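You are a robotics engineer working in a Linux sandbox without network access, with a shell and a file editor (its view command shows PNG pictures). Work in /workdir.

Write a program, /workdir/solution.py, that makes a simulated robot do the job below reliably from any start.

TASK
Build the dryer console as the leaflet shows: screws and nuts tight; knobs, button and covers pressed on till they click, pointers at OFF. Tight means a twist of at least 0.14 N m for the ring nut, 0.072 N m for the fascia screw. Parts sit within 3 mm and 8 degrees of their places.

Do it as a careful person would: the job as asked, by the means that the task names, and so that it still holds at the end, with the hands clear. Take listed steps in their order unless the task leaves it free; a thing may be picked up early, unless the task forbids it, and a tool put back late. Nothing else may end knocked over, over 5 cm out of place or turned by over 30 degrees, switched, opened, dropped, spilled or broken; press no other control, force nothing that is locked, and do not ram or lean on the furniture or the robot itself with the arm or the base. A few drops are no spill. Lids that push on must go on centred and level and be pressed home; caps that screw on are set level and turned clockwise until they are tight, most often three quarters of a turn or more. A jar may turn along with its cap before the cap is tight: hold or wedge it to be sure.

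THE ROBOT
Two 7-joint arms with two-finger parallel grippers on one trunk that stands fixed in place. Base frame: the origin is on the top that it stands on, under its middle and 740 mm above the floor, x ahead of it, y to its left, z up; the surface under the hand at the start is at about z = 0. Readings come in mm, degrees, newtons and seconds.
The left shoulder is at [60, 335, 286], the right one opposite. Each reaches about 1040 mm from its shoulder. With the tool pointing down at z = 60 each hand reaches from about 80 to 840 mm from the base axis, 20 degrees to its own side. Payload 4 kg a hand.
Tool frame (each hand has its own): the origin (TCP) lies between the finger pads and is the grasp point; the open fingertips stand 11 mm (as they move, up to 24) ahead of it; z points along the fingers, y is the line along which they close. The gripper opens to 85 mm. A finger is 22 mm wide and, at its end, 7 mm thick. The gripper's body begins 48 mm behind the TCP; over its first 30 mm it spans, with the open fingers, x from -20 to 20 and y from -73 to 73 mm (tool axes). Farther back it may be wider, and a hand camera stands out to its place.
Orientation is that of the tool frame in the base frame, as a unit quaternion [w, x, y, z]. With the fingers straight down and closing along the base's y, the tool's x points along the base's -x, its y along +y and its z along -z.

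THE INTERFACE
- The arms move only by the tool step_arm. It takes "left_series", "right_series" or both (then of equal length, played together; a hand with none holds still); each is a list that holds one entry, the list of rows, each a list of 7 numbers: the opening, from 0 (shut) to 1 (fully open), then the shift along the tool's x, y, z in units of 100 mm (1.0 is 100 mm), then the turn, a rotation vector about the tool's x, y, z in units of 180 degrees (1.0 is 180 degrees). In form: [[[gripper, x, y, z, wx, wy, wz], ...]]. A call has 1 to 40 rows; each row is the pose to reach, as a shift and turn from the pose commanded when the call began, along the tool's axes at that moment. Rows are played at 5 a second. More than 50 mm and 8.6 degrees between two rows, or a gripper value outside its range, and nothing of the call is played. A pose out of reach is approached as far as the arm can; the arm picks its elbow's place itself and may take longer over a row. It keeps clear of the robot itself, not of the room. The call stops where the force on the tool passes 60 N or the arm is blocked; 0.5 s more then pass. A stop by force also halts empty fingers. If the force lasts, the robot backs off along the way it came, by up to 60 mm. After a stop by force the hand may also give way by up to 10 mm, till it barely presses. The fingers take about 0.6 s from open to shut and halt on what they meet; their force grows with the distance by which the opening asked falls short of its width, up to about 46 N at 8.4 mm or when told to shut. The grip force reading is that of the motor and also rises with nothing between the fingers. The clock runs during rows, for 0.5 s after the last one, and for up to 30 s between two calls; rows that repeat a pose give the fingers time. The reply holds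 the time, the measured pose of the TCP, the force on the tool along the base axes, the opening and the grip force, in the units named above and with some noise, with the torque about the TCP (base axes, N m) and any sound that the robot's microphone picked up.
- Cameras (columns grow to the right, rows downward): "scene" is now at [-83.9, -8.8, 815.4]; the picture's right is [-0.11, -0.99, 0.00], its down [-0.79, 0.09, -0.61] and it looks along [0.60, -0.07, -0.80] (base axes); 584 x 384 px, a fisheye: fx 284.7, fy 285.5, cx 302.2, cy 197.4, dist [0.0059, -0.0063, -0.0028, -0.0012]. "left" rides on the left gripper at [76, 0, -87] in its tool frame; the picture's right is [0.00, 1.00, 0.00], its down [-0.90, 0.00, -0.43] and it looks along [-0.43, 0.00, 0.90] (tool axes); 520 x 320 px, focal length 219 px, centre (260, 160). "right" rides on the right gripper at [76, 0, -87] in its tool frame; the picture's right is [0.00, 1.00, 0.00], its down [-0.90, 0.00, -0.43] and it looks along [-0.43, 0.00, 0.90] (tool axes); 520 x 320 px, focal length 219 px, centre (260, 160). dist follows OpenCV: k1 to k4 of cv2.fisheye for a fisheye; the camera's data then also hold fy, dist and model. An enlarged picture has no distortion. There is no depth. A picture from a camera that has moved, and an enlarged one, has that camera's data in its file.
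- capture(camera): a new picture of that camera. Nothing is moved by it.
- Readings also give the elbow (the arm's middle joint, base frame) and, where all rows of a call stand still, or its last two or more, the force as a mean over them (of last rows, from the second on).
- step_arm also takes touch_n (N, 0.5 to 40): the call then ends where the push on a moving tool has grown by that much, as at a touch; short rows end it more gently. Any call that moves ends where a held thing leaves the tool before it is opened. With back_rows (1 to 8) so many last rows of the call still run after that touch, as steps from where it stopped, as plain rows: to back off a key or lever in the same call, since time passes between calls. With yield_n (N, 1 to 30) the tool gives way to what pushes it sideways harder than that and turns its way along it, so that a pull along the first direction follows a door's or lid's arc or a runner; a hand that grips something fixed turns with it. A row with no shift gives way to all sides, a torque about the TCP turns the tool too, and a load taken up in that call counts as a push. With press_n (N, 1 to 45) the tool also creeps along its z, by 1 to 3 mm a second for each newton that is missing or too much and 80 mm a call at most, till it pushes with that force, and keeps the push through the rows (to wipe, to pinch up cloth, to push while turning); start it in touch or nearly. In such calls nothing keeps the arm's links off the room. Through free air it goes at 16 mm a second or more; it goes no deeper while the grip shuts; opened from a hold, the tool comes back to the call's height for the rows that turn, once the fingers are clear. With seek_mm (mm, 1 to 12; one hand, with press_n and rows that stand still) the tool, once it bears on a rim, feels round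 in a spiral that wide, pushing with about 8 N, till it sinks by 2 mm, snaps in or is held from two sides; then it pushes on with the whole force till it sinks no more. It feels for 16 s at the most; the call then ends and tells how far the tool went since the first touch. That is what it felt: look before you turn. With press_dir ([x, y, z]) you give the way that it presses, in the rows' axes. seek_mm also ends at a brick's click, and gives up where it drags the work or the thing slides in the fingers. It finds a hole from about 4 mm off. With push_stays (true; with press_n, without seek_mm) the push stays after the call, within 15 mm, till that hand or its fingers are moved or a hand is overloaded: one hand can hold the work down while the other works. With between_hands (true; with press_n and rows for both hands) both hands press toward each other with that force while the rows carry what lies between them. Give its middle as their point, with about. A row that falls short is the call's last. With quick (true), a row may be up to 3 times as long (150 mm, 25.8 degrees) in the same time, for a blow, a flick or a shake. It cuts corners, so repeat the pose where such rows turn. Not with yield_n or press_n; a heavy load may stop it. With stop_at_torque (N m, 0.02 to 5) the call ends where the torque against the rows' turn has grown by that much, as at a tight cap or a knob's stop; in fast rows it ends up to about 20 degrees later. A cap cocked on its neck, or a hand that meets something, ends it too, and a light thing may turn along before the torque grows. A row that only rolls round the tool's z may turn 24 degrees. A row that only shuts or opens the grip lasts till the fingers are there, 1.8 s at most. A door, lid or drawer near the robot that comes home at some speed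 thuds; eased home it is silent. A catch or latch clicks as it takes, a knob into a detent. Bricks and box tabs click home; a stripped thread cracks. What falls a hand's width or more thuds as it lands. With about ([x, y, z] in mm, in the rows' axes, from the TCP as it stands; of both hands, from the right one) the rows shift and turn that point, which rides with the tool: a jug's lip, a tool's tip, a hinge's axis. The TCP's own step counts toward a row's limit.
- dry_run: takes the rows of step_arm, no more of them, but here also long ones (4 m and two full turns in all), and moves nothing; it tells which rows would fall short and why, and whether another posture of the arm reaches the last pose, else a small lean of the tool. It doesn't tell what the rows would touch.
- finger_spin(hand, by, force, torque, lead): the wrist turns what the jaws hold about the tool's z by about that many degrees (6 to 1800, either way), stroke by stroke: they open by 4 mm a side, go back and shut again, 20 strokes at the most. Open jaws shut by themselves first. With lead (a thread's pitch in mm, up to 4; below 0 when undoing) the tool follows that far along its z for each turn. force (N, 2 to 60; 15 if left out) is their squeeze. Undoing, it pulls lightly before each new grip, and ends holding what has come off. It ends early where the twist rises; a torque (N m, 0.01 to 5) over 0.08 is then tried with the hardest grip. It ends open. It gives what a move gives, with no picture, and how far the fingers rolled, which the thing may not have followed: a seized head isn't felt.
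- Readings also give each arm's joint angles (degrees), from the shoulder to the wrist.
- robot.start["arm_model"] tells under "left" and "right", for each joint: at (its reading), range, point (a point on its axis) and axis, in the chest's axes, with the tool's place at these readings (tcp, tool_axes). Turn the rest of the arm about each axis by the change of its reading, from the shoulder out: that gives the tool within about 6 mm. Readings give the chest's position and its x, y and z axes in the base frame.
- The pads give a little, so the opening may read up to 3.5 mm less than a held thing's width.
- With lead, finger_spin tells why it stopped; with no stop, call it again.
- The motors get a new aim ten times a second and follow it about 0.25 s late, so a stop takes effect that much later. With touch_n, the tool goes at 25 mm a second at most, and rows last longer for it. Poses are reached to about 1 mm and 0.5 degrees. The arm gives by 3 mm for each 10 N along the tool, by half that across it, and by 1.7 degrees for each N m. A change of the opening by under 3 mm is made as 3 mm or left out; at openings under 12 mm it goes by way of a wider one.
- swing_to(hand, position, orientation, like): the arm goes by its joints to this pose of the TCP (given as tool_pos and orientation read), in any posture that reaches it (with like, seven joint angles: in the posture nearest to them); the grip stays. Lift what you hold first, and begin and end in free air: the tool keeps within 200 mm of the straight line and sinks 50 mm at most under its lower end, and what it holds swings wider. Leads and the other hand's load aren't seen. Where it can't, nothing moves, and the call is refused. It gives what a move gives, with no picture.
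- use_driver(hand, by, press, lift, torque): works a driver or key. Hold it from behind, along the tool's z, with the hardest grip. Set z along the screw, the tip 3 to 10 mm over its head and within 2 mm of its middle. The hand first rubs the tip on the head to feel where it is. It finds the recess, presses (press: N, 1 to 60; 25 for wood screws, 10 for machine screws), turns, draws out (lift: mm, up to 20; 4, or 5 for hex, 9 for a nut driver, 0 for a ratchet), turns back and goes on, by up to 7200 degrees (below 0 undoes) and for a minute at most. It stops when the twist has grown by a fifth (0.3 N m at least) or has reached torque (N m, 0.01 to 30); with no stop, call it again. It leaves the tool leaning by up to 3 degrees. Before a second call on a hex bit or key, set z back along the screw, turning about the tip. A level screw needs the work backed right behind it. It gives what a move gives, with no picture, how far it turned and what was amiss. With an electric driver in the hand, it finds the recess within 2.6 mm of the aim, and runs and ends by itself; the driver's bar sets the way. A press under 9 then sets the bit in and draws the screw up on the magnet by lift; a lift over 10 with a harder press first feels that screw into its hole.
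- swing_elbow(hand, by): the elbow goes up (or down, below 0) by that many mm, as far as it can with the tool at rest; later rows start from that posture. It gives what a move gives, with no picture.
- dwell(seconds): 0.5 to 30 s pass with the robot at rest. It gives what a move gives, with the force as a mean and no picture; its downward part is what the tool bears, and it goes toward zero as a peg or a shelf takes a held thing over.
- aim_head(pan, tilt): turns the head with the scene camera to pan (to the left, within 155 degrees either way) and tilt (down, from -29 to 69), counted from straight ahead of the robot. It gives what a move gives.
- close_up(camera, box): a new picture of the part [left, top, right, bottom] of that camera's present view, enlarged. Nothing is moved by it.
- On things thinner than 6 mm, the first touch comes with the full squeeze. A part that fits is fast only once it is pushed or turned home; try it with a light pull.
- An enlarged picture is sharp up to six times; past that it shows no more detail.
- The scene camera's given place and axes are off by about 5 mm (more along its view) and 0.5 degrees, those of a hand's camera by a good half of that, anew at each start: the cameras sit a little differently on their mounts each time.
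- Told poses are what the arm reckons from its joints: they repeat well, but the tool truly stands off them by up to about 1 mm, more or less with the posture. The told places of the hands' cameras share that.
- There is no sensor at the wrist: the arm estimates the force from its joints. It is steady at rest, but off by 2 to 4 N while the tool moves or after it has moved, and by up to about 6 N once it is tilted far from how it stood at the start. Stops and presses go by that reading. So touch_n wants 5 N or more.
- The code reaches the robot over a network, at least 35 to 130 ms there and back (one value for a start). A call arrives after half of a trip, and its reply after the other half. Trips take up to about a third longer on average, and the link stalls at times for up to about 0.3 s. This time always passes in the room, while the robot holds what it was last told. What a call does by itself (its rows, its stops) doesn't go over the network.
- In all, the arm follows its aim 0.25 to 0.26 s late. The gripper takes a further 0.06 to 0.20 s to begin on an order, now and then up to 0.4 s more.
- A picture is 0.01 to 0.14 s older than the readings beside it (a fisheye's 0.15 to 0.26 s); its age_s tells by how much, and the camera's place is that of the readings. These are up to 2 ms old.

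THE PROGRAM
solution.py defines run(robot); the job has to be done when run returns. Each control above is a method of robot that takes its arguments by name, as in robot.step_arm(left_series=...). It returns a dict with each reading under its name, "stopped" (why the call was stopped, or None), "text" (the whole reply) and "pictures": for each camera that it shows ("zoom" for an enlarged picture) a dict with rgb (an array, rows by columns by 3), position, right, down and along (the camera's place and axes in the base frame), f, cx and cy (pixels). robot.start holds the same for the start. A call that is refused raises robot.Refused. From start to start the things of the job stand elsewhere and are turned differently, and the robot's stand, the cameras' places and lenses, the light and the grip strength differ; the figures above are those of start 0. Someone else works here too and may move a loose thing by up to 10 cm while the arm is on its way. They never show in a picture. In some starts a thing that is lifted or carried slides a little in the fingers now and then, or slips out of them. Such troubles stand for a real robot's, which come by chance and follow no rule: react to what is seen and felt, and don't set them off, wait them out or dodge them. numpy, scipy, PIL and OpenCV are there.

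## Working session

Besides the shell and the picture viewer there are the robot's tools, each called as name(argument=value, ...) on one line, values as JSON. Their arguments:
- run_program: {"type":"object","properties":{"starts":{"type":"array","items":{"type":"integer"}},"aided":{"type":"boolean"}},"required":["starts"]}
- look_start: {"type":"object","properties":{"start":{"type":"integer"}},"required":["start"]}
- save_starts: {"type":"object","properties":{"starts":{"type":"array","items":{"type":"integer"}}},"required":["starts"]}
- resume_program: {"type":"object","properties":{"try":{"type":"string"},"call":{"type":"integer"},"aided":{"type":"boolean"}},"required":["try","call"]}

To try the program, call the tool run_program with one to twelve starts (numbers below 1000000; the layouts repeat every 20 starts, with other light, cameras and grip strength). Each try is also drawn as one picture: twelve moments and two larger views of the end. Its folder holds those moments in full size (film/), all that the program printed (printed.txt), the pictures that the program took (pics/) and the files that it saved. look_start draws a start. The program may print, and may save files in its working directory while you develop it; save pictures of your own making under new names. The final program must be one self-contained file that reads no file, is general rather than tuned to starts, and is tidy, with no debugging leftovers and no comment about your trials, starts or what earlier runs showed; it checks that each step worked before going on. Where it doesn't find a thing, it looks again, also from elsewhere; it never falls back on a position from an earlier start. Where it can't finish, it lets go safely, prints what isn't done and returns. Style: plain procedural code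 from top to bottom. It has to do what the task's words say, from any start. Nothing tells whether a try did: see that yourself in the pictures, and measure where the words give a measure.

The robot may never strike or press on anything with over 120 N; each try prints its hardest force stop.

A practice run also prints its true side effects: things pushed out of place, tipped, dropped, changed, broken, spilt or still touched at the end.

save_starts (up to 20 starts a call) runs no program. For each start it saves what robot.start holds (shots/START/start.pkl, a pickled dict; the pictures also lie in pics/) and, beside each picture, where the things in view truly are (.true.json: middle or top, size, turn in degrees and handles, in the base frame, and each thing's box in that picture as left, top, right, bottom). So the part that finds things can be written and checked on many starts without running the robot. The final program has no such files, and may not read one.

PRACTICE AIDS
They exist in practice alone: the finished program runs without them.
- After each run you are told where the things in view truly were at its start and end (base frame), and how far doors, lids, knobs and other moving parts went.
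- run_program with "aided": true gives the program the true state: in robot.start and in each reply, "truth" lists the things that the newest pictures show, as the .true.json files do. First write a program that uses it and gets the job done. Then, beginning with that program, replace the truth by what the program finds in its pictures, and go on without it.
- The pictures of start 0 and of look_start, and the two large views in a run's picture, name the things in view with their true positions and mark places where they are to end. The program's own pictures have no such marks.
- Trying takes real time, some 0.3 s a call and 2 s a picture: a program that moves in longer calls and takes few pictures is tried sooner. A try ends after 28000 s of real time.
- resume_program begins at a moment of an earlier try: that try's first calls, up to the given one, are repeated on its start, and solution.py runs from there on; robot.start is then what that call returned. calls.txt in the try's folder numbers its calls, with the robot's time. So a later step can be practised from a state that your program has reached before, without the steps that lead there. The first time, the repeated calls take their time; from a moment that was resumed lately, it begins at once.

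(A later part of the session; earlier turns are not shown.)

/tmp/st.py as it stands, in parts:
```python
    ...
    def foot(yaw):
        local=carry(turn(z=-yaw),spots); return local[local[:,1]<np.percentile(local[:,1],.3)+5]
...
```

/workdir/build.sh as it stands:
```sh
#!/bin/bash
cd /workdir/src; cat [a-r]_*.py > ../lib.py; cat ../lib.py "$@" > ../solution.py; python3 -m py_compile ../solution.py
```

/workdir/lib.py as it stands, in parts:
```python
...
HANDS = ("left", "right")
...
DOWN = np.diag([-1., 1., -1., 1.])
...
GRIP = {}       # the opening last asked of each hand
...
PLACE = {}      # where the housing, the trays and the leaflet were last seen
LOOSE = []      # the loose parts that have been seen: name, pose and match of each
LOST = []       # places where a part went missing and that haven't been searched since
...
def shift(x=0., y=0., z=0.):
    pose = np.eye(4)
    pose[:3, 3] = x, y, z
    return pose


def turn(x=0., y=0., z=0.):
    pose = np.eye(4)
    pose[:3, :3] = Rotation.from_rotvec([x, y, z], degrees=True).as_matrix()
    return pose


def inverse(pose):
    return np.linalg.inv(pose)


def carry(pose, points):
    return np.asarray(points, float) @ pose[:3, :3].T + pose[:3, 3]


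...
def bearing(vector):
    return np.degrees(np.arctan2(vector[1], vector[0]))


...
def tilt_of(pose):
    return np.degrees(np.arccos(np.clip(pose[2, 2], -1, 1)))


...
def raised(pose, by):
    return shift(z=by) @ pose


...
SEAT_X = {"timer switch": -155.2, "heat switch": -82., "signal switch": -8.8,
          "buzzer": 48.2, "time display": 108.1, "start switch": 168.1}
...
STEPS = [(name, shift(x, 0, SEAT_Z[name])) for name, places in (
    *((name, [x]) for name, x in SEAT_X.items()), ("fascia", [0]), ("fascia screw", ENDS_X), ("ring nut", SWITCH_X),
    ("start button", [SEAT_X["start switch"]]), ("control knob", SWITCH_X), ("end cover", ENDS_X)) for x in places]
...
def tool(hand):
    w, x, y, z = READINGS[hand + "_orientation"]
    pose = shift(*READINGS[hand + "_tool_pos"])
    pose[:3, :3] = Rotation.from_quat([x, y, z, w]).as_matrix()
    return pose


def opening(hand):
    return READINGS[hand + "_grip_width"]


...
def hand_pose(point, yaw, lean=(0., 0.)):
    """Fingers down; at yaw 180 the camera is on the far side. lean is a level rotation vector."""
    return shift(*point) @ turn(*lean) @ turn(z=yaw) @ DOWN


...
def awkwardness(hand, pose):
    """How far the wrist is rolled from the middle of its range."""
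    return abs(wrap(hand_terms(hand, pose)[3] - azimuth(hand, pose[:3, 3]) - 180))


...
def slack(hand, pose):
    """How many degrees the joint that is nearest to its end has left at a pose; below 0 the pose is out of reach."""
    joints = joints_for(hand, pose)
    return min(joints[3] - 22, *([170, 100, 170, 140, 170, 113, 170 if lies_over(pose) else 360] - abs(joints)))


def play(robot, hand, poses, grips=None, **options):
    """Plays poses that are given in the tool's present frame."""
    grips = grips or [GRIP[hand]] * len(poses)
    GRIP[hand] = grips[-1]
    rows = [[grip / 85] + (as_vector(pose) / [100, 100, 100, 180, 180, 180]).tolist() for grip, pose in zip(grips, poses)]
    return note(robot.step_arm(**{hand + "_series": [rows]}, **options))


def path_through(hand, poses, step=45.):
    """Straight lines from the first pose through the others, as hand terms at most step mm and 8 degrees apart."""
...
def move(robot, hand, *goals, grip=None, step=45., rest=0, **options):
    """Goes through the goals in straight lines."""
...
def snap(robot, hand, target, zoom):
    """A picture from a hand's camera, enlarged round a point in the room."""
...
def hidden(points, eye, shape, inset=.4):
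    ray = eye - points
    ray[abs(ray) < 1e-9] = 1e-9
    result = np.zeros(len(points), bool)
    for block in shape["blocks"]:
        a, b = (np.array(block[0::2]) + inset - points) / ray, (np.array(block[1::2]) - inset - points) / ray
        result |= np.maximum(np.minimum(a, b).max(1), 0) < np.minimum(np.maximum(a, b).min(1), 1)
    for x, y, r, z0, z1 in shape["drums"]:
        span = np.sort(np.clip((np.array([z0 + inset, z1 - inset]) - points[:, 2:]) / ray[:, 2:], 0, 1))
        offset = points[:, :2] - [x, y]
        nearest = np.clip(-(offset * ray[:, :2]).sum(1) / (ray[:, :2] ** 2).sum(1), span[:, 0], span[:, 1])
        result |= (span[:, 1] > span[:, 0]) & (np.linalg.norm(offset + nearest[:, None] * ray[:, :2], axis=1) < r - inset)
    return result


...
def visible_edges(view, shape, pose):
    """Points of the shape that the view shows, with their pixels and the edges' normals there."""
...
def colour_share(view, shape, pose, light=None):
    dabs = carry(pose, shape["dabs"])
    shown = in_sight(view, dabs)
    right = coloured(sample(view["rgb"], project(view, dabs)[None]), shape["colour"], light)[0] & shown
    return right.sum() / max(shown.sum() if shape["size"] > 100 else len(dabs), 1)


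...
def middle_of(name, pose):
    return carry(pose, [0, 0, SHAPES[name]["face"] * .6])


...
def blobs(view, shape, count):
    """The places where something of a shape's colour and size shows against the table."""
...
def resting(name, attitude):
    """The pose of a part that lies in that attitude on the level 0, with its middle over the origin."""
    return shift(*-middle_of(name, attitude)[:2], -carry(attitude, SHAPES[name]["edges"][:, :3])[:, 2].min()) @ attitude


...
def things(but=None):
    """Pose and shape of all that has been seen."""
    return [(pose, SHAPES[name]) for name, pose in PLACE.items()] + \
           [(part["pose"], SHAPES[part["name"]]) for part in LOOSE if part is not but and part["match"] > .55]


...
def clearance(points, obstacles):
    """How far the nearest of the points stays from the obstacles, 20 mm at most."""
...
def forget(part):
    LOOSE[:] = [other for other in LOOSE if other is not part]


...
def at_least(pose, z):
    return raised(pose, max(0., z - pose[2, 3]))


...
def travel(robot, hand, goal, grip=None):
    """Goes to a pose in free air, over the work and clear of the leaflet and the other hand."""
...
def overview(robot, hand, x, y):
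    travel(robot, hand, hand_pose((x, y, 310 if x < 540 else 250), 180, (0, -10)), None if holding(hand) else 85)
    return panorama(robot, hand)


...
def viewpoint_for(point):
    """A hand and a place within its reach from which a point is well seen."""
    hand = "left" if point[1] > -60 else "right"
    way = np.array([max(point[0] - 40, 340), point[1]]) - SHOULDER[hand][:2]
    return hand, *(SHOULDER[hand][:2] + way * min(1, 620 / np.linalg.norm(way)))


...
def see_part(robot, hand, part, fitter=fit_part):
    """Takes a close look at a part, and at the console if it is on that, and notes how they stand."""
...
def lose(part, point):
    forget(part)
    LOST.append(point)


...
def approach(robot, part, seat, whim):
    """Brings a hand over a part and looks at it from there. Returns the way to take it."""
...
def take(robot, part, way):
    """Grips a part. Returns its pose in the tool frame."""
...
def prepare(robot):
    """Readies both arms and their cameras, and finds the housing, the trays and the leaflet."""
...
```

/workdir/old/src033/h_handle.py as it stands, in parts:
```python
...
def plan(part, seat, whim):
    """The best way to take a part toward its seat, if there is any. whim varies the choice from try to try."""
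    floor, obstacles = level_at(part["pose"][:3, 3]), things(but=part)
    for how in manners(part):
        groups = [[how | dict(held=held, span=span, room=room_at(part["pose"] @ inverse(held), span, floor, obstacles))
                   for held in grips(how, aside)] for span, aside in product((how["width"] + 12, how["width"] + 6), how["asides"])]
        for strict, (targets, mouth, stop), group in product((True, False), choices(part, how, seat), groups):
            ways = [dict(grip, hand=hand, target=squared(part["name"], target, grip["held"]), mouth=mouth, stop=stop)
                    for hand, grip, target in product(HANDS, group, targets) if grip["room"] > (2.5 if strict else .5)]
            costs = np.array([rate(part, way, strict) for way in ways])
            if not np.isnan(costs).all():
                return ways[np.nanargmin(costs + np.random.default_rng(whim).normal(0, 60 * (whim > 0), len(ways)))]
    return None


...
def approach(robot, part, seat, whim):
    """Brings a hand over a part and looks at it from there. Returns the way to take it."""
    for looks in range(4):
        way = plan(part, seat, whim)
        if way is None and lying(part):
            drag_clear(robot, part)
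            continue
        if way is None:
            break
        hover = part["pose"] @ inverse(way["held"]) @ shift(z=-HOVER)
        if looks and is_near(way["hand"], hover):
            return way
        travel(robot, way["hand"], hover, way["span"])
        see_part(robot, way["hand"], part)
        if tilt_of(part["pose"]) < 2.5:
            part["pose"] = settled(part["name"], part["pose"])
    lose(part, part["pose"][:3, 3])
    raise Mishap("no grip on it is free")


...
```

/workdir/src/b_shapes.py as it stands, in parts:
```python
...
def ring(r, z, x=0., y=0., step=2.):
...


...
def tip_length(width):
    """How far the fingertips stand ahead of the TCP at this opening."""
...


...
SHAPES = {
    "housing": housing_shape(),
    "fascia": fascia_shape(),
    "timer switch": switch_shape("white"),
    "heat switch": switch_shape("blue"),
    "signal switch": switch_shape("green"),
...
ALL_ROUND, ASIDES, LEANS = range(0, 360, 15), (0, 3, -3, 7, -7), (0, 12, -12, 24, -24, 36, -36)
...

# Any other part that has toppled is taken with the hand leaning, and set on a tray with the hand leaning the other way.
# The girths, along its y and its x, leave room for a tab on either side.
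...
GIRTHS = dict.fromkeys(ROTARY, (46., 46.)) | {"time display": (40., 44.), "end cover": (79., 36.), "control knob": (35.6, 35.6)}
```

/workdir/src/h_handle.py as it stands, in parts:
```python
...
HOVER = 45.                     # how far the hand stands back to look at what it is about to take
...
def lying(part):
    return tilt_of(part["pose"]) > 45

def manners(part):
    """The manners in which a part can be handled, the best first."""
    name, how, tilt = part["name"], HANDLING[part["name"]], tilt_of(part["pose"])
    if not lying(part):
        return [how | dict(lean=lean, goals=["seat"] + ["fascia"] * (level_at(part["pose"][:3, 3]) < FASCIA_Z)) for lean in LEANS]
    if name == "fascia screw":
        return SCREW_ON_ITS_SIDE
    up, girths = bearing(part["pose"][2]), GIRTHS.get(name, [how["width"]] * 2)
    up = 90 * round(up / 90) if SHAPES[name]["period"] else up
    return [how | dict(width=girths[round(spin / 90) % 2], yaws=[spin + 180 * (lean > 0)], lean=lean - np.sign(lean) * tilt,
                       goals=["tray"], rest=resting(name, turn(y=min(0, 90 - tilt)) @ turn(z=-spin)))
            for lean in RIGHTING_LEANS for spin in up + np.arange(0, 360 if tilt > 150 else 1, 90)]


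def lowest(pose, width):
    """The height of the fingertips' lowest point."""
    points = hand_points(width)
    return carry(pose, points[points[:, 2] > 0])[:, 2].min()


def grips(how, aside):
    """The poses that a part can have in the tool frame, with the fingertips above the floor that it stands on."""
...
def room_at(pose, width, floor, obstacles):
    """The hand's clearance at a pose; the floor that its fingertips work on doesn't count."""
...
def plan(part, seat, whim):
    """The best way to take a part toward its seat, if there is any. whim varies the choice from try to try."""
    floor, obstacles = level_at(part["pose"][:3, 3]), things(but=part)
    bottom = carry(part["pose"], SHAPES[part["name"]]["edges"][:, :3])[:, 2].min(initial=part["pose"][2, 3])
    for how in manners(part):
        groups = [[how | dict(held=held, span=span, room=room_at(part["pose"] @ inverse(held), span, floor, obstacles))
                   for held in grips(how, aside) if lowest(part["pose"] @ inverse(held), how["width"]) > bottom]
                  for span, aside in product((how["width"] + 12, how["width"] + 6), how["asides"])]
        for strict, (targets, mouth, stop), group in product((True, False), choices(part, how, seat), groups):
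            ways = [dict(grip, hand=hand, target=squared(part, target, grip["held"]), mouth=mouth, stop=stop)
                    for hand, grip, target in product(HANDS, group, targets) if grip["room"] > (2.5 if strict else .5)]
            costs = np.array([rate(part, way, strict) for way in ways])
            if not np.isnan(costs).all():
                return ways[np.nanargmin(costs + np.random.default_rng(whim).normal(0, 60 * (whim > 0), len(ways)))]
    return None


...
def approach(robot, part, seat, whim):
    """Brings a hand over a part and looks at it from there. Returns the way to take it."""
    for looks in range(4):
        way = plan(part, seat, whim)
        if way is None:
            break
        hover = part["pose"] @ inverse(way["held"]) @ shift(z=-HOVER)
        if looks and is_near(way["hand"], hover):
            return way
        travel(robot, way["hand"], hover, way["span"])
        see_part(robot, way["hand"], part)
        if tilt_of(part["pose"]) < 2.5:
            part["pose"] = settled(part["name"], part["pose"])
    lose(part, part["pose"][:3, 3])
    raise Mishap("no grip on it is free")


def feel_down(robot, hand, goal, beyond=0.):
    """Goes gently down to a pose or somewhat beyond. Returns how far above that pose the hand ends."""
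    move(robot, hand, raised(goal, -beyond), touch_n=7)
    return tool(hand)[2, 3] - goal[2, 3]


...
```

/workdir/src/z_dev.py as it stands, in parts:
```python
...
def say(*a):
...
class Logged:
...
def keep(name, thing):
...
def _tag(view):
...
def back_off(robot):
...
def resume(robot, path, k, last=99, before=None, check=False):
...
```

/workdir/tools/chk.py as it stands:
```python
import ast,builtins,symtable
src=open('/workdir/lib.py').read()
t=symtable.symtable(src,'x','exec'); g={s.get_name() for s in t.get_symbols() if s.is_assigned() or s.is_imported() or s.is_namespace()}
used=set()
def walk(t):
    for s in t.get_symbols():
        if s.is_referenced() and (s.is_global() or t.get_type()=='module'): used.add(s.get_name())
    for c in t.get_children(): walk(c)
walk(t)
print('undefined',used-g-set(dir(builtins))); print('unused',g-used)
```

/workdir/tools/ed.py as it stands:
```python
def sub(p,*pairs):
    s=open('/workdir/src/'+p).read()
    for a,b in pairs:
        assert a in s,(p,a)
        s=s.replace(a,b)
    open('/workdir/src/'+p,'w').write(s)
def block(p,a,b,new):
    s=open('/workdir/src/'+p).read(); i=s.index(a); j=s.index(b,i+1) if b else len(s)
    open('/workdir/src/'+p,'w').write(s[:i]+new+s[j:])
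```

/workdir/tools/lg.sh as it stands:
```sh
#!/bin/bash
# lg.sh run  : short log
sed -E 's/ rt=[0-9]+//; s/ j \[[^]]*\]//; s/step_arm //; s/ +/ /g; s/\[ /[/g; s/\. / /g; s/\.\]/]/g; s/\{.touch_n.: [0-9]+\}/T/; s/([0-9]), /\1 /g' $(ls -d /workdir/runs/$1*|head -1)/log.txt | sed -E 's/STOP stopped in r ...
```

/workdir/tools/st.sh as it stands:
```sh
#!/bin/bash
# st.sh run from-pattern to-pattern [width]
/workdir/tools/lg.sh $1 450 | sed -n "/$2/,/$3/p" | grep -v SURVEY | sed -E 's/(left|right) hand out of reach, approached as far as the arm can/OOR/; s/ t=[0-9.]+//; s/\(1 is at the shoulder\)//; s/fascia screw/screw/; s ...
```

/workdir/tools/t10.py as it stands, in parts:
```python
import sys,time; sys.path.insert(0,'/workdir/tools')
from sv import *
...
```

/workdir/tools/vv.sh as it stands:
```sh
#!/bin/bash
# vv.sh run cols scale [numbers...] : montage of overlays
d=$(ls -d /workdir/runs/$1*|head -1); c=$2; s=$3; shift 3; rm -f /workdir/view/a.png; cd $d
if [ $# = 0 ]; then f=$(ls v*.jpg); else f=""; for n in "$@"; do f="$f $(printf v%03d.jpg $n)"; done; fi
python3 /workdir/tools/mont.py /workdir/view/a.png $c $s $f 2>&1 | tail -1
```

```bash
cd /workdir && cat > /tmp/e2.py <<'E'
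import sys; sys.path.insert(0,'/workdir/tools')
from ed import *
block('b_shapes.py',"# Any other part that has toppled","GIRTHS",'''# Any other part that has toppled is taken with the hand leaning by the first angle, turned up by the second and set on
# a tray, where it rocks onto its foot. The girths, along its y and its x, leave room for a tab on either side.
RIGHTINGS = ((-35, 90), (-25, 85), (-12, 75), (0, 65), (55, 90), (35, 70), (0, 0))
''')
block('h_handle.py',"    up, girths =","def lowest(",'''    up, boxy, manners = bearing(part["pose"][2]), SHAPES[name]["period"] > 0, []
    spins = (90 * round(up / 90) if boxy else up) + np.arange(0, 360 if tilt > 150 else 1, 90)
    for depth, (lean, by), spin in product((5, -6 if boxy else 2), RIGHTINGS, spins):
        before, after = (resting(name, turn(y=-angle) @ turn(z=-spin)) for angle in (tilt, max(0, tilt - by)))
        manners.append(how | dict(width=GIRTHS.get(name, [how["width"]] * 2)[round(spin / 90) % 2], base=inverse(before), rest=after,
                                  tips=middle_of(name, before)[2] - depth, yaws=[180 * (lean > 0)], lean=lean, goals=["tray"]))
    return manners


''')
sub('h_handle.py',("boxy, manners =","boxy, result ="),("manners.append(","result.append("),("    return manners\n","    return result\n"),
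('''    bottom = carry(part["pose"], SHAPES[part["name"]]["edges"][:, :3])[:, 2].min(initial=part["pose"][2, 3])
''',''),
('''for held in grips(how, aside) if lowest(part["pose"] @ inverse(held), how["width"]) > bottom]
                  for span, aside in product((how["width"] + 12, how["width"] + 6), how["asides"])]
''','''for held in grips(how, aside)] for span, aside in product((how["width"] + 12, how["width"] + 6), how["asides"])]
        if not any(grip["room"] > .5 for group in groups for grip in group):
            continue
'''),
('''        if way is None:
            break
''','''        if way is None and lying(part):
            drag_clear(robot, part)
            continue
        if way is None:
            break
'''),
('''def feel_down(''','''def top_of(part):
    points = carry(part["pose"], SHAPES[part["name"]]["edges"][:, :3])
    return shift(*points[points[:, 2] > points[:, 2].max() - 1.5].mean(0))


def drag_clear(robot, part):
    """Draws a part that lies hemmed in toward the open, with the shut fingertips on its top."""
    obstacles, points = things(but=part), carry(raised(part["pose"], 3), SHAPES[part["name"]]["edges"][:, :3])
    strokes = [shift(*step) for step in ring(25, 0, step=13.)[:, :3]]
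    stroke = max(strokes, key=lambda stroke: sum(clearance(points + share * stroke[:3, 3], obstacles) for share in (.2, .5, 1)))

    def ease(choice):
        hand, pose = choice[0], top_of(part) @ choice[1]
        return min(min(slack(hand, at), room_at(at, 0, 0., obstacles), 4) for at in (pose, stroke @ pose)) - awkwardness(hand, pose) / 300

    touches = [turn(z=yaw) @ DOWN @ shift(z=-tip_length(0)) for yaw in ALL_ROUND]
    hand, touch = max(product(HANDS, touches), key=ease)
    if ease((hand, touch)) < -2:
        return
    travel(robot, hand, raised(top_of(part) @ touch, HOVER), 15)
    see_part(robot, hand, part)
    move(robot, hand, raised(top_of(part) @ touch, 12), grip=0, rest=2)
    feel_down(robot, hand, top_of(part) @ touch, 6.)
    move(robot, hand, raised(tool(hand), -2.5), raised(stroke @ tool(hand), -2.5), step=4.)
    move(robot, hand, raised(tool(hand), 6), step=3.)
    move(robot, hand, raised(tool(hand), HOVER), grip=20)
    part["pose"] = stroke @ part["pose"]
    see_part(robot, hand, part)


def feel_down('''))
E
python3 /tmp/e2.py; ./build.sh z_dev.py; timeout 570 python3 tools/t10.py x
```

```text
heat switch 90 {-25: 6, None: 2, -35: 7} 1.8
heat switch 117 {-35: 11, -25: 3, -10: 1} 1.8
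buzzer 90 {-35: 6, -10: 3, 0: 1, -25: 5} 3.9
buzzer 180 {-35: 6, None: 4, -10: 1, 0: 3, -25: 1} 1.3
time display 90 {-35: 7, -25: 5, -10: 3} 3.4
time display 180 {-35: 13, -25: 2} 3.2
start switch 90 {-35: 7, None: 2, -25: 6} 2.1
ring nut 90 {-25: 10, 0: 2, None: 2, -10: 1} 0.6
start button 90 {-35: 11, None: 1, -25: 1, 0: 1, 35: 1} 0.7
start button 180 {-25: 13, -10: 1, 35: 1} 0.6
control knob 90 {-35: 10, -25: 2, -10: 1, None: 2} 1.4
control knob 180 {-35: 15} 1.8
end cover 90 {-35: 11, -25: 3, 35: 1} 0.9
end cover 180 {-35: 14, -25: 1} 2.1
```

```bash
cd /workdir && cat > src/t_a.py <<'E'
def run(robot):
    def before(robot):
        GRIP["right"] = 0
        lose([p for p in LOOSE if p["name"] == "signal switch"][0], tool("right")[:3, 3])
    resume(robot, "033_start37", 2, 3, before, True)
E
cat >> src/z_dev.py <<'E'
_ft0 = fit_tumbled
def fit_tumbled(view, name, point, levels):
    global fit
    f, fit = fit, _fit0
    try: pose, q = _ft0(view, name, point, levels)
    finally: fit = f
    _tag(view); sh = SHAPES[name]
    say("   tumbled", view["tag"], name, point.round(0), f"q={q:.2f}", middle_of(name, pose).round(0), f"tilt {tilt_of(pose):.0f} col {colour_share(view, sh | dict(dabs=sh['dabs'] * [.8, .8, .7]), pose):.2f}")
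    for p in visible_edges(view, sh, pose)[1]:
        cv2.circle(view["drawn"], tuple(int(x) for x in ((p - .5) * 16).round()), 12, (255, 0, 0), -1, cv2.LINE_AA, 4)
    cv2.putText(view["drawn"], f"{name} {q:.2f}", (70, 22), 0, .7, (255, 255, 0), 2)
    cv2.imwrite(view["tag"] + ".jpg", view["drawn"][..., ::-1]); view.update(point=point, levels=levels, name=name, result=(pose, q)); keep(view["tag"], view)
    return pose, q
E
./build.sh z_dev.py t_a.py; python3 tools/chk.py; python3 tools/t9.py 033_start32 fascia
```

```text
undefined set()
unused {'run', 'BY_ITS_SHANK', 'ANYHOW'}
033_start32 fascia r 70 0 | 671 -200 36 278 -> 0 33 | tilt 0 slack 44 room 20 0.0s
033_start32  screw r 21 -8 | 309 130 26 96 -> -212 28 | tilt 68 slack 36 room 10 0.0s
033_start32  screw r 11 0 | 391 139 25 234 -> 137 40 | tilt 0 slack 50 room 3 0.1s
033_start32  screw l 21 -8 | 516 -102 64 100 -> 212 28 | tilt 68 slack 35 room 5 0.0s
033_start32 ng nut r 33 0 | 524 -149 63 205 -> -9 38 | tilt 0 slack 44 room 5 0.4s
033_start32 l knob r 44 0 | 513 -82 74 265 -> -155 40 | tilt 0 slack 47 room 12 0.4s
```

resume_program(try="033_start37", call=98)

```text
start 37: the program ran to its end; ended at 2413 s after 1451 calls; force stops 0; side effects: none; picture: runs/034_start37/film.png
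truly, at the start (base frame, mm): console housing middle [471.0, -171.0, 17.0], turned 91.0 degrees; timer switch middle [592.0, -562.0, 32.0], turned 90.0 degrees; heat switch middle [520.0, -562.0, 32.0], turned 90.0 degrees; signal switch middle [664.0, -562.0, 32.0], turned 90.0 degrees; buzzer middle [667.0, -477.0, 17.0], turned 90.0 degrees; time display middle [592.0, -477.0, 21.0], turned 90.0 degrees; start switch middle [523.0, -477.0, 26.0], turned 90.0 degrees; console fascia middle [681.0, -169.0, 19.0], turned 86.0 degrees; ring nut middle [684.0, 189.0, 8.0], turned 84.0 degrees; control knob middle [678.0, 132.0, 17.0], turned 84.0 degrees; ring nut middle [618.0, 195.0, 8.0], turned 84.0 degrees; control knob middle [613.0, 139.0, 17.0], turned 84.0 degrees; ring nut middle [553.0, 202.0, 8.0], turned 84.0 degrees; control knob middle [547.0, 145.0, 17.0], turned 84.0 degrees; start button middle [483.0, 180.0, 11.0], turned 55.0 degrees; end cover middle [434.0, -559.0, 15.0], turned 90.0 degrees
truly, at the end (base frame, mm): console housing middle [471.0, -171.0, 17.0], turned 91.0 degrees; timer switch middle [472.0, -345.0, 35.0], turned 91.0 degrees; heat switch middle [470.0, -253.0, 33.0], turned 91.0 degrees; signal switch middle [468.0, -180.0, 33.0], turned 91.0 degrees; buzzer middle [667.0, -477.0, 17.0], turned 90.0 degrees; time display middle [592.0, -477.0, 21.0], turned 90.0 degrees; start switch middle [523.0, -477.0, 26.0], turned 90.0 degrees; console fascia middle [681.0, -169.0, 19.0], turned 86.0 degrees; ring nut middle [684.0, 189.0, 8.0], turned 84.0 degrees; control knob middle [678.0, 132.0, 17.0], turned 84.0 degrees; ring nut middle [618.0, 195.0, 8.0], turned 84.0 degrees; control knob middle [613.0, 139.0, 17.0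], turned 84.0 degrees; ring nut middle [553.0, 202.0, 8.0], turned 84.0 degrees; control knob middle [547.0, 145.0, 17.0], turned 84.0 degrees; start button middle [483.0, 180.0, 11.0], turned 55.0 degrees; fascia screw middle [361.0, 202.0, 4.0], turned -15.0 degrees
timer switch: it isn't where it was
timer switch: it isn't where it was; trying again
timer switch: it isn't where it was; trying again
timer switch: it isn't where it was; trying again
timer switch: it isn't where it was; trying again
timer switch: the left hand didn't get there; trying again
timer switch: the left hand didn't get there; trying again
timer switch: it isn't where it was; trying again
timer switch: it isn't where it was; trying again
timer switch: it isn't where it was; trying again
timer switch: the fingers came down on something; trying again
timer switch: it isn't where it was; trying again
timer switch: it isn't where it was; trying again
timer switch: it isn't where it was; trying again
timer switch: it isn't where it was; trying again
timer switch: it isn't where it was; trying again
timer switch: the fingers came down on something; trying again
k_seats
    install(robot, name, seat)
    ~~~~~~~^^^^^^^^^^^^^^^^^^^
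  File "solution.py", line 1884, in install
    return _install0(robot, name, seat)
  File "solution.py", line 1764, in install
    raise Trouble(f"the {name} can't be fitted")
<run_path>.Trouble: the timer switch can't be fitted
```

```bash
cd /workdir; tools/st.sh 034_start37 "== step 2" "== step 0" 170 | grep -v -E "speck|post q" | grep -v -E " fit .*(housing)" | head -48; grep tumbled runs/034_start37/log.txt | grep timer | sed -E 's/ +/ /g; s/tumbled//; s/timer switch//' | awk '{match($0,/q=[0-9.]+/); if (substr($0,RSTART+2,4)>0.5) print}' | head -24
```

```text
== step 2 signal switch call 92
93 travel<overview r 7 [538.0 -390.0 309.8] F [-2.7 1.2 0.6] w 84.6 0.0 
 tumbled v001 signal switch [588 -376 0] q=0.63 [587 -375 18] tilt 91 col 1.00
 plan right w 58.0 lean -35 hand [581 -367 31 305 -29 -20] target [-389 -133 3 -1 -0 179] 0.2s
100 travel<travel r 6 [566.6 -346.3 149.7] F [-0.7 -0.1 0.0] w 58.1 0.1 
101 swing<travel swing_to r [566.7 -346.1 149.5] F [-0.1 0.9 -0.3] w 58.1 0.0 
102 swing<travel swing_to r [566.2 -346.2 149.7] F [-0.3 0.2 -0.3] w 58.1 0.1 
103 travel<approach r 2 [567.2 -346.2 68.3] F [-1.9 1.1 0.7] w 58.1 0.0 
 fit v002 signal switch q=0.76 [597.9 -388.8 19.1 -94.6 49.2 93.6] d [1.6 0.4 1.3 0.5 -0.6 -0.2] 
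 fit v002 signal switch q=0.76 [597.9 -388.8 19.1 -94.6 49.2 93.6] d [1.6 0.4 1.3 0.5 -0.6 -0.2] 
 fit v002 signal switch q=0.76 [597.9 -388.8 19.1 -94.6 49.2 93.6] d [1.6 0.4 1.3 0.5 -0.6 -0.2] 
 plan right w 58.0 lean -35 hand [583 -367 33 305 -29 -20] target [-389 -133 3 -1 -0 179] 0.2s
105 take r 1 [571.7 -351.2 61.4] F [-0.3 1.3 0.4] w 58.1 0.0 
106 feel_down<take r 1 T [582.2 -367.3 32.7] F [-0.2 2.5 0.2] w 58.1 0.0 
107 take r 1 [582.2 -367.0 32.6] F [-0.2 2.5 0.4] w 40.2 41.7 
108 stand_up<travel r 3 [581.8 -367.2 150.3] F [-1.4 0.6 -0.1] w 40.2 41.1 
109 swing<stand_up swing_to r [582.0 -367.4 150.5] F [-0.4 0.7 -1.5] w 40.2 41.4 
110 swing<stand_up swing_to r [581.7 -367.4 150.3] F [-2.4 0.2 0.0] w 40.2 42.1 
111 travel<travel r 6 [611.2 -543.7 149.7] F [-2.0 1.4 -0.7] w 40.2 41.4 
112 swing<travel swing_to r [610.4 -544.1 149.5] F [-1.8 0.7 -0.2] w 40.2 41.2 
113 swing<travel swing_to r [610.9 -543.8 150.0] F [-3.4 0.9 1.3] w 40.2 41.6 
114 swing<travel swing_to r [611.5 -543.5 150.1] F [-2.0 1.6 -0.6] w 40.2 41.7 
115 swing<travel swing_to r [611.2 -543.5 149.2] F [-2.2 1.6 -0.9] w 40.2 41.6 
116 travel r 3 [611.0 -543.8 56.8] F [-0.8 1.4 -0.4] w 40.2 41.9 
117 feel_down r 1 T [611.1 -543.8 31.4] F [-1.2 2.6 -1.2] w 40.2 41.5 TOUCH 
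118 release r 3 [611.1 -544.0 31.3] F [-1.2 2.4 -1.1] w 48.8 0.1 
119 release r 2 [610.7 -543.8 76.9] F [-0.4 1.4 -0.7] w 48.8 0.1 
120 stand_up<travel r 2 [611.5 -543.4 149.5] F [-0.7 2.2 -0.7] w 48.8 0.0 
121 swing<stand_up swing_to r [611.3 -543.3 149.7] F [-1.1 0.2 0.6] w 48.8 0.0 
122 swing<stand_up swing_to r [611.2 -542.9 149.5] F [-2.0 1.2 1.8] w 48.8 0.1 
123 swing<stand_up swing_to r [610.9 -543.9 149.4] F [-2.5 0.4 1.9] w 48.8 0.1 
124 swing<stand_up swing_to r [611.6 -543.4 150.2] F [-0.6 0.4 -0.5] w 48.8 0.1 
125 travel<overview r 6 [570.9 -556.6 250.1] F [-0.9 -1.1 1.2] w 85.0 0.0 
 plan right w 45.9 lean 0 hand [607 -559 42 180 0 0] target [-9 0 5 0 0 0] 0.0s
131 travel<approach r 6 [607.8 -559.0 87.3] F [-0.9 0.0 1.4] w 46.4 0.0 
 fit v003 signal switch q=0.65 [607.1 -559.3 4.4 -0 -0.1 -89.6] d [0.1 0.5 0.4 0 -0 -0 ] 
 plan right w 45.9 lean 0 hand [607 -559 42 180 0 0] target [-9 0 5 0 0 0] 0.0s
133 take r 1 [606.6 -560.0 61.3] F [-1.2 2.0 2.0] w 46.4 0.1 
134 feel_down<take r 1 T [606.6 -558.7 41.0] F [-2.2 1.2 0.9] w 46.4 0.1 
135 take r 1 [606.7 -558.6 42.3] F [-1.1 0.2 0.0] w 33.9 42.1 
136 travel<line_up r 19 [506.2 -279.6 114.8] F [-1.7 -0.3 0.9] w 33.9 41.6 
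137 travel<line_up r 7 [471.4 -179.0 76.6] F [-0.7 -0.2 -0.1] w 33.9 41.5 
 fit v004 signal switch q=0.70 [471.3 -179 38.1 0 0.2 91.1] d [0 0.1 0.1 0.2 0.6 -0.1] 
 fit v004 signal switch q=0.70 [471.3 -179 38.1 0 0.2 91.1] d [0 0.1 0.1 0.2 0.6 -0.1] W
139 feel_down<line_up r 1 T [471.8 -180.6 55.7] F [0.1 0.9 0.6] w 33.9 41.7 
 fit v005 signal switch q=0.66 [471.8 -180.5 17.1 0.1 0.2 91 ] d [-0.2 0 0.1 0 0 0 ] 
 fit v005 signal switch q=0.66 [471.7 -180.5 17.3 -0 0.2 91 ] d [-0 0 -0.1 0 -0.1 -0 ] W
141 lower r 1 [472.0 -180.6 54.9] F [-0.1 0.5 0.0] w 33.9 41.2 
  v008  [ 470. -328. 0.] q=0.68 [ 474. -332. 77.] tilt 179 col 0.92
  v010  [ 470. -328. 0.] q=0.69 [ 474. -333. 74.] tilt 179 col 0.92
  v012  [ 470. -328. 0.] q=0.60 [ 474. -332. 72.] tilt 177 col 0.92
  v021  [ 470. -328. 0.] q=0.60 [ 474. -331. 75.] tilt 177 col 0.92
  v023  [ 470. -328. 0.] q=0.61 [ 475. -325. 41.] tilt 180 col 1.00
  v055  [ 474. -357. 0.] q=0.61 [ 472. -318. 36.] tilt 113 col 1.00
  v057  [ 472. -330. 0.] q=0.66 [ 474. -331. 79.] tilt 178 col 0.92
  v066  [ 470. -328. 0.] q=0.66 [ 474. -330. 74.] tilt 173 col 1.00
  v074  [ 460. -328. 0.] q=0.50 [ 482. -325. 56.] tilt 175 col 1.00
  v104  [ 474. -357. 0.] q=0.59 [ 472. -318. 36.] tilt 113 col 1.00
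  v113  [ 472. -330. 0.] q=0.56 [ 474. -325. 44.] tilt 176 col 1.00
  v121  [ 460. -328. 0.] q=0.56 [ 481. -318. 42.] tilt 176 col 1.00
  v136  [ 459. -296. 0.] q=0.68 [ 477. -336. 31.] tilt 120 col 0.42
  v138  [ 460. -328. 0.] q=0.61 [ 474. -335. 32.] tilt 53 col 0.83
  v168  [ 472. -357. 0.] q=0.61 [ 472. -319. 36.] tilt 113 col 1.00
  v170  [ 472. -330. 0.] q=0.63 [ 476. -326. 55.] tilt 178 col 1.00
  v195  [452. 155. 0.] q=0.51 [439. 139. 43.] tilt 175 col 1.00
  v206  [ 474. -357. 0.] q=0.63 [ 472. -319. 35.] tilt 112 col 1.00
  v208  [ 470. -330. 0.] q=0.67 [ 474. -331. 73.] tilt 179 col 0.92
  v246  [ 474. -356. 0.] q=0.63 [ 472. -319. 35.] tilt 111 col 1.00
  v248  [ 472. -330. 0.] q=0.64 [ 474. -332. 73.] tilt 175 col 0.83
  v255  [ 462. -328. 0.] q=0.61 [ 475. -336. 34.] tilt 51 col 0.83
  v285  [ 474. -356. 0.] q=0.62 [ 471. -320. 34.] tilt 112 col 1.00
  v294  [ 472. -330. 0.] q=0.56 [ 473. -335. 39.] tilt 113 col 0.92
```

```bash
cd /workdir && tools/vv.sh 034_start37 3 0.85 8 23 55 57 136 138
```

```text
(no output)
```

View /workdir/view/a.png

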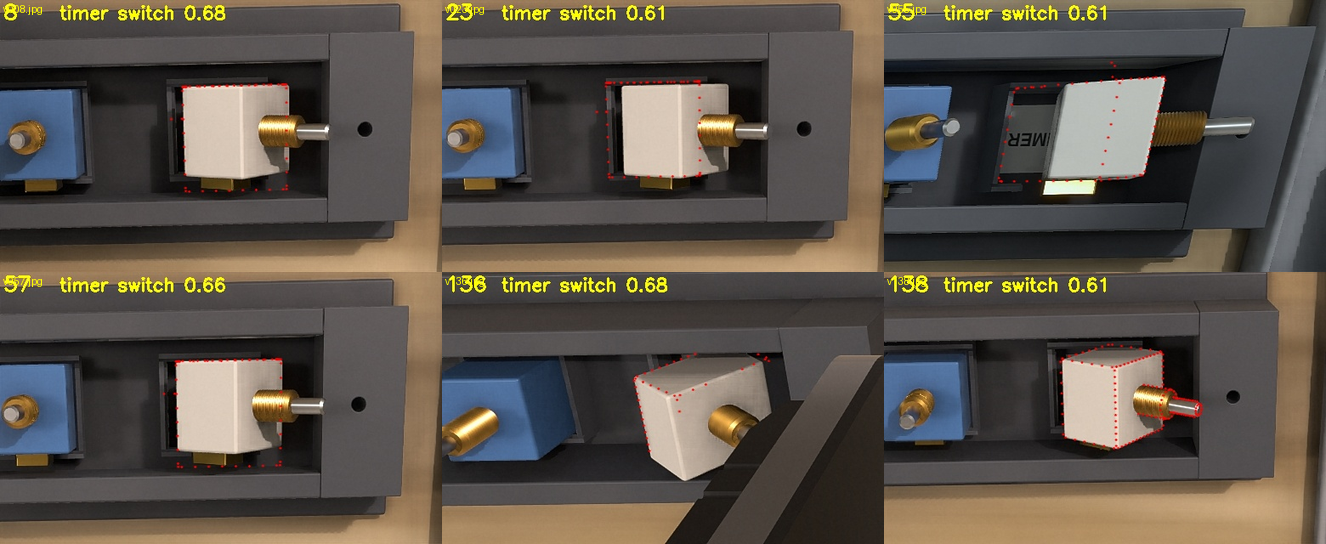

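```bash
cd /workdir && cat > src/t_drop.py <<'E'
def drop(robot, hand, goal, rng, lo=.15, hi=1.):
    path = path_through(hand, [tool(hand), at_least(tool(hand), 115), at_least(goal, 115), goal])[:40]
    path = [t for t in path if abs(t[3] - path[0][3]) < 140]
    k = int(rng.uniform(lo, hi) * len(path))
    back = inverse(tool(hand)); path = (path + path[-1:] * 2)[:k + 3]
    try: play(robot, hand, [back @ hand_pose(t[:3], t[3], t[4:]) for t in path], [0.] * k + [min(85., opening(hand) + 4)] * 3)
    except Mishap: pass
    say("DROPPED at", tool(hand)[:3, 3].round(), k)
E
cat > src/t_a.py <<'E'
def run(robot):
    robot = Logged(robot); prepare(robot)
    rng = np.random.default_rng(int(PLACE["housing"][0, 3] * 10)); out = []
    for name, seat in STEPS[:6] + STEPS[9:10] + STEPS[12:] + STEPS[6:7]:
        parts = [p for p in LOOSE if p["name"] == name and p["match"] > .55 and "done" not in p]
        if not parts: continue
        part = parts[0]
        try:
            way = approach(robot, part, seat, 0); hand = way["hand"]; held = take(robot, part, way)
            drop(robot, hand, raised(PLACE["housing"] @ way["target"] @ inverse(held), way["mouth"] + 24), rng, .2, 1. if name in SEAT_X or name == "fascia" else .55)
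            point = tool(hand)[:3, 3]; forget(part); back_off(robot)
            h, x, y = viewpoint_for(point); view = overview(robot, h, x, y)
            truth = robot.capture(camera=h).get("truth")
            shape = SHAPES[name]; others = [(p, o) for p, o in things() if o is not SHAPES["housing"]]
            closes = []
            for b in blobs(view | dict(covers=view["covers"] + others), shape, 6) if name != "fascia" else []:
                closes.append((b, snap(robot, h, b, 150 / max(shape["size"], 30))))
            out.append(dict(name=name, point=point, view=view, truth=truth, closes=closes, PLACE=dict(PLACE), LOOSE=[dict(p) for p in LOOSE]))
            keep("drops", out)
        except (Mishap, robot.Refused) as e:
            LOST.clear(); back_off(robot)
E
./build.sh z_dev.py t_drop.py t_a.py
```

```text
(no output)
```

run_program(starts=[1,2,5,7,9,14], aided=true)

```text
start 1: the program ran to its end; ended at 329 s after 302 calls; force stops 0; side effects: none; picture: runs/035_start1/film.png
truly, at the start (base frame, mm): console housing middle [502.0, -161.0, 17.0], turned 89.0 degrees; timer switch middle [593.0, -564.0, 32.0], turned 90.0 degrees; heat switch middle [521.0, -564.0, 32.0], turned 90.0 degrees; signal switch middle [665.0, -564.0, 32.0], turned 90.0 degrees; buzzer middle [668.0, -479.0, 17.0], turned 90.0 degrees; time display middle [593.0, -479.0, 21.0], turned 90.0 degrees; start switch middle [524.0, -479.0, 26.0], turned 90.0 degrees; console fascia middle [640.0, -166.0, 19.0], turned 80.0 degrees; ring nut middle [685.0, 224.0, 8.0], turned 91.0 degrees; control knob middle [686.0, 167.0, 17.0], turned 91.0 degrees; control knob middle [620.0, 166.0, 17.0], turned 91.0 degrees; ring nut middle [553.0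, 222.0, 8.0], turned 91.0 degrees; control knob middle [554.0, 165.0, 17.0], turned 91.0 degrees; start button middle [445.0, 158.0, 11.0], turned -141.0 degrees; fascia screw middle [322.0, 61.0, 4.0], turned -164.0 degrees; end cover middle [435.0, -561.0, 15.0], turned 90.0 degrees
truly, at the end (base frame, mm): console housing middle [502.0, -161.0, 17.0], turned 89.0 degrees; timer switch middle [537.0, -407.0, 33.0], turned 93.0 degrees; heat switch middle [519.0, -527.0, 32.0], turned 91.0 degrees; signal switch middle [510.0, -164.0, 42.0], turned 96.0 degrees; buzzer middle [592.0, -242.0, 11.0], turned 171.0 degrees; time display middle [565.0, -237.0, 17.0], turned 90.0 degrees; start switch middle [503.0, -40.0, 21.0], turned -82.0 degrees; console fascia middle [494.0, -159.0, 50.0], turned 86.0 degrees; ring nut middle [685.0, 224.0, 8.0], turned 91.0 degrees; control knob middle [561.0, 16.0, 19.0], turned 45.0 degrees; ring nut middle [571.0, 37.0, 4.0], turned 31.0 degrees; control knob middle [633.0, 111.0, 17.0], turned 76.0 degrees; ring nut middle [553.0, 222.0, 8.0], turned 91.0 degrees; control knob middle [505.0, 207.0, 21.0], turned 49.0 degrees; start button middle [445.0, 158.0, 11.0], turned -141.0 degrees; end cover middle [469.0, -500.0, 25.0], turned -75.0 degrees

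start 2: the program ran to its end; ended at 295 s after 317 calls; force stops 0; side effects: none; picture: runs/035_start2/film.png
truly, at the start (base frame, mm): console housing middle [460.0, -232.0, 17.0], turned 83.0 degrees; timer switch middle [586.0, -636.0, 32.0], turned 88.0 degrees; heat switch middle [514.0, -634.0, 32.0], turned 88.0 degrees; signal switch middle [658.0, -638.0, 32.0], turned 88.0 degrees; buzzer middle [664.0, -553.0, 17.0], turned 88.0 degrees; time display middle [589.0, -551.0, 21.0], turned 88.0 degrees; start switch middle [520.0, -549.0, 26.0], turned 88.0 degrees; console fascia middle [601.0, -232.0, 19.0], turned 88.0 degrees; ring nut middle [656.0, 127.0, 8.0], turned 92.0 degrees; control knob middle [658.0, 70.0, 17.0], turned 92.0 degrees; ring nut middle [590.0, 124.0, 8.0], turned 92.0 degrees; control knob middle [592.0, 67.0, 17.0], turned 92.0 degrees; ring nut middle [524.0, 122.0, 8.0], turned 92.0 degrees; control knob middle [526.0, 65.0, 17.0], turned 92.0 degrees; start button middle [442.0, 99.0, 11.0], turned -178.0 degrees; end cover middle [428.0, -628.0, 15.0], turned 88.0 degrees
truly, at the end (base frame, mm): console housing middle [460.0, -232.0, 17.0], turned 83.0 degrees; timer switch middle [516.0, -412.0, 17.0], turned -45.0 degrees; heat switch middle [450.0, -329.0, 42.0], turned 92.0 degrees; signal switch middle [454.0, -237.0, 42.0], turned 80.0 degrees; buzzer middle [517.0, -288.0, 11.0], turned -106.0 degrees; time display middle [535.0, -358.0, 17.0], turned 87.0 degrees; start switch middle [520.0, -476.0, 22.0], turned 98.0 degrees; console fascia middle [456.0, -233.0, 62.0], turned 82.0 degrees; control knob middle [478.0, 17.0, 23.0], turned -104.0 degrees; ring nut middle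 [590.0, 124.0, 8.0], turned 92.0 degrees; control knob middle [557.0, -65.0, 17.0], turned 164.0 degrees; ring nut middle [454.0, -196.0, 15.0], turned -166.0 degrees; control knob middle [472.0, -121.0, 23.0], turned 96.0 degrees; start button middle [454.0, 52.0, 11.0], turned -167.0 degrees; end cover middle [450.0, -395.0, 45.0], turned 92.0 degrees; end cover middle [432.0, -545.0, 15.0], turned 88.0 degrees

start 5: the program ran to its end; ended at 297 s after 278 calls; force stops 0; side effects: none; picture: runs/035_start5/film.png
truly, at the start (base frame, mm): console housing middle [530.0, -212.0, 17.0], turned 85.0 degrees; timer switch middle [563.0, -616.0, 32.0], turned 88.0 degrees; heat switch middle [492.0, -614.0, 32.0], turned 88.0 degrees; signal switch middle [635.0, -618.0, 32.0], turned 88.0 degrees; buzzer middle [641.0, -533.0, 17.0], turned 88.0 degrees; time display middle [566.0, -531.0, 21.0], turned 88.0 degrees; start switch middle [497.0, -529.0, 26.0], turned 88.0 degrees; console fascia middle [652.0, -243.0, 19.0], turned 81.0 degrees; ring nut middle [704.0, 146.0, 8.0], turned 90.0 degrees; control knob middle [704.0, 89.0, 17.0], turned 90.0 degrees; ring nut middle [638.0, 146.0, 8.0], turned 90.0 degrees; control knob middle [638.0, 89.0, 17.0], turned 90.0 degrees; ring nut middle [572.0, 145.0, 8.0], turned 90.0 degrees; control knob middle [572.0, 88.0, 17.0], turned 90.0 degrees; start button middle [488.0, 153.0, 11.0], turned 59.0 degrees; fascia screw middle [477.0, 83.0, 8.0], turned 0.0 degrees
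truly, at the end (base frame, mm): console housing middle [530.0, -212.0, 17.0], turned 85.0 degrees; timer switch middle [520.0, -316.0, 22.0], turned -69.0 degrees; heat switch middle [507.0, -565.0, 21.0], turned 106.0 degrees; signal switch middle [589.0, -280.0, 31.0], turned -6.0 degrees; buzzer middle [619.0, -518.0, 15.0], turned -17.0 degrees; time display middle [534.0, -147.0, 31.0], turned 127.0 degrees; start switch middle [498.0, -497.0, 16.0], turned 88.0 degrees; console fascia middle [518.0, -219.0, 49.0], turned 83.0 degrees; ring nut middle [708.0, 150.0, 8.0], turned 94.0 degrees; control knob middle [689.0, 33.0, 13.0], turned 102.0 degrees; ring nut middle [638.0, 146.0, 8.0], turned 90.0 degrees; control knob middle [599.0, -55.0, 19.0], turned 112.0 degrees; ring nut middle [572.0, 145.0, 8.0], turned 90.0 degrees; control knob middle [561.0, -15.0, 46.0], turned 82.0 degrees; start button middle [505.0, 85.0, 11.0], turned 66.0 degrees; fascia screw middle [477.0, 82.0, 8.0], turned -45.0 degrees

start 7: the program ran to its end; ended at 280 s after 302 calls; force stops 0; side effects: none; picture: runs/035_start7/film.png
truly, at the start (base frame, mm): console housing middle [466.0, -126.0, 17.0], turned 87.0 degrees; timer switch middle [596.0, -512.0, 32.0], turned 93.0 degrees; heat switch middle [524.0, -516.0, 32.0], turned 93.0 degrees; signal switch middle [668.0, -508.0, 32.0], turned 93.0 degrees; buzzer middle [666.0, -423.0, 17.0], turned 93.0 degrees; time display middle [591.0, -427.0, 21.0], turned 93.0 degrees; start switch middle [522.0, -431.0, 26.0], turned 93.0 degrees; console fascia middle [613.0, -123.0, 19.0], turned 96.0 degrees; ring nut middle [640.0, 249.0, 8.0], turned 89.0 degrees; control knob middle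 [639.0, 192.0, 17.0], turned 89.0 degrees; ring nut middle [574.0, 251.0, 8.0], turned 89.0 degrees; control knob middle [573.0, 194.0, 17.0], turned 89.0 degrees; ring nut middle [508.0, 252.0, 8.0], turned 89.0 degrees; control knob middle [507.0, 195.0, 17.0], turned 89.0 degrees; start button middle [434.0, 259.0, 11.0], turned 94.0 degrees; end cover middle [438.0, -518.0, 15.0], turned 93.0 degrees
truly, at the end (base frame, mm): console housing middle [466.0, -126.0, 17.0], turned 87.0 degrees; timer switch middle [559.0, -397.0, 24.0], turned 149.0 degrees; heat switch middle [516.0, -470.0, 32.0], turned 91.0 degrees; signal switch middle [539.0, -211.0, 20.0], turned 88.0 degrees; buzzer middle [531.0, -158.0, 11.0], turned -81.0 degrees; time display middle [567.0, -333.0, 17.0], turned 105.0 degrees; start switch middle [582.0, -503.0, 26.0], turned 86.0 degrees; console fascia middle [517.0, -122.0, 41.0], turned 89.0 degrees; ring nut middle [640.0, 249.0, 8.0], turned 89.0 degrees; control knob middle [555.0, -32.0, 13.0], turned 56.0 degrees; ring nut middle [555.0, 137.0, 4.0], turned -74.0 degrees; control knob middle [575.0, 190.0, 17.0], turned 80.0 degrees; ring nut middle [508.0, 252.0, 8.0], turned 89.0 degrees; control knob middle [472.0, -18.0, 21.0], turned 88.0 degrees; start button middle [433.0, 253.0, 11.0], turned 89.0 degrees; fascia screw middle [435.0, 204.0, 8.0], turned -177.0 degrees

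start 9: the program ran to its end; ended at 261 s after 237 calls; force stops 0; side effects: none; picture: runs/035_start9/film.png
truly, at the start (base frame, mm): console housing middle [464.0, -285.0, 17.0], turned 93.0 degrees; timer switch middle [598.0, -673.0, 32.0], turned 92.0 degrees; heat switch middle [526.0, -675.0, 32.0], turned 92.0 degrees; signal switch middle [670.0, -671.0, 32.0], turned 92.0 degrees; buzzer middle [670.0, -586.0, 17.0], turned 92.0 degrees; time display middle [595.0, -588.0, 21.0], turned 92.0 degrees; start switch middle [526.0, -590.0, 26.0], turned 92.0 degrees; console fascia middle [631.0, -241.0, 19.0], turned 96.0 degrees; ring nut middle [650.0, 95.0, 8.0], turned 92.0 degrees; control knob middle [652.0, 38.0, 17.0], turned 92.0 degrees; ring nut middle [584.0, 93.0, 8.0], turned 92.0 degrees; control knob middle [586.0, 36.0, 17.0], turned 92.0 degrees; ring nut middle [518.0, 91.0, 8.0], turned 92.0 degrees; control knob middle [520.0, 34.0, 17.0], turned 92.0 degrees; start button middle [404.0, 17.0, 11.0], turned 97.0 degrees; fascia screw middle [259.0, -34.0, 4.0], turned -76.0 degrees
truly, at the end (base frame, mm): console housing middle [464.0, -285.0, 17.0], turned 93.0 degrees; timer switch middle [561.0, -588.0, 31.0], turned 101.0 degrees; heat switch middle [570.0, -638.0, 32.0], turned 97.0 degrees; signal switch middle [641.0, -626.0, 32.0], turned 87.0 degrees; buzzer middle [670.0, -586.0, 17.0], turned 92.0 degrees; time display middle [595.0, -588.0, 21.0], turned 92.0 degrees; start switch middle [492.0, -594.0, 23.0], turned 104.0 degrees; console fascia middle [614.0, -245.0, 19.0], turned 96.0 degrees; ring nut middle [650.0, 95.0, 8.0], turned 92.0 degrees; control knob middle [526.0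, -91.0, 17.0], turned 0.0 degrees; ring nut middle [546.0, -84.0, 4.0], turned 67.0 degrees; control knob middle [532.0, -149.0, 13.0], turned 99.0 degrees; ring nut middle [518.0, 91.0, 8.0], turned 92.0 degrees; control knob middle [530.0, -43.0, 13.0], turned 106.0 degrees; start button middle [413.0, -2.0, 19.0], turned 80.0 degrees; end cover middle [446.0, -633.0, 15.0], turned 93.0 degrees

start 14: the program ran to its end; ended at 273 s after 277 calls; force stops 0; side effects: none; picture: runs/035_start14/film.png
truly, at the start (base frame, mm): console housing middle [505.0, -261.0, 17.0], turned 96.0 degrees; timer switch middle [647.0, -658.0, 32.0], turned 95.0 degrees; heat switch middle [576.0, -664.0, 32.0], turned 95.0 degrees; signal switch middle [719.0, -651.0, 32.0], turned 95.0 degrees; buzzer middle [714.0, -566.0, 17.0], turned 95.0 degrees; time display middle [640.0, -573.0, 21.0], turned 95.0 degrees; start switch middle [571.0, -580.0, 26.0], turned 95.0 degrees; console fascia middle [652.0, -258.0, 19.0], turned 102.0 degrees; ring nut middle [577.0, 127.0, 8.0], turned 102.0 degrees; control knob middle [590.0, 72.0, 17.0], turned 102.0 degrees; ring nut middle [513.0, 113.0, 8.0], turned 102.0 degrees; control knob middle [525.0, 58.0, 17.0], turned 102.0 degrees; ring nut middle [448.0, 99.0, 8.0], turned 102.0 degrees; control knob middle [461.0, 43.0, 17.0], turned 102.0 degrees; start button middle [373.0, 8.0, 11.0], turned -163.0 degrees; end cover middle [490.0, -669.0, 15.0], turned 95.0 degrees
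truly, at the end (base frame, mm): console housing middle [505.0, -261.0, 17.0], turned 96.0 degrees; timer switch middle [584.0, -545.0, 37.0], turned 93.0 degrees; heat switch middle [523.0, -633.0, 21.0], turned 170.0 degrees; signal switch middle [512.0, -269.0, 33.0], turned 97.0 degrees; buzzer middle [608.0, -342.0, 11.0], turned -165.0 degrees; time display middle [592.0, -232.0, 17.0], turned 72.0 degrees; start switch middle [571.0, -579.0, 26.0], turned 95.0 degrees; console fascia middle [508.0, -250.0, 48.0], turned 94.0 degrees; ring nut middle [577.0, 127.0, 8.0], turned 102.0 degrees; control knob middle [544.0, -14.0, 13.0], turned -49.0 degrees; ring nut middle [513.0, 113.0, 8.0], turned 102.0 degrees; control knob middle [492.0, 73.0, 17.0], turned -56.0 degrees; ring nut middle [459.0, 15.0, 14.0], turned 98.0 degrees; control knob middle [494.0, -153.0, 22.0], turned 72.0 degrees; start button middle [390.0, -50.0, 9.0], turned -156.0 degrees; end cover middle [498.0, -595.0, 28.0], turned 111.0 degrees
```

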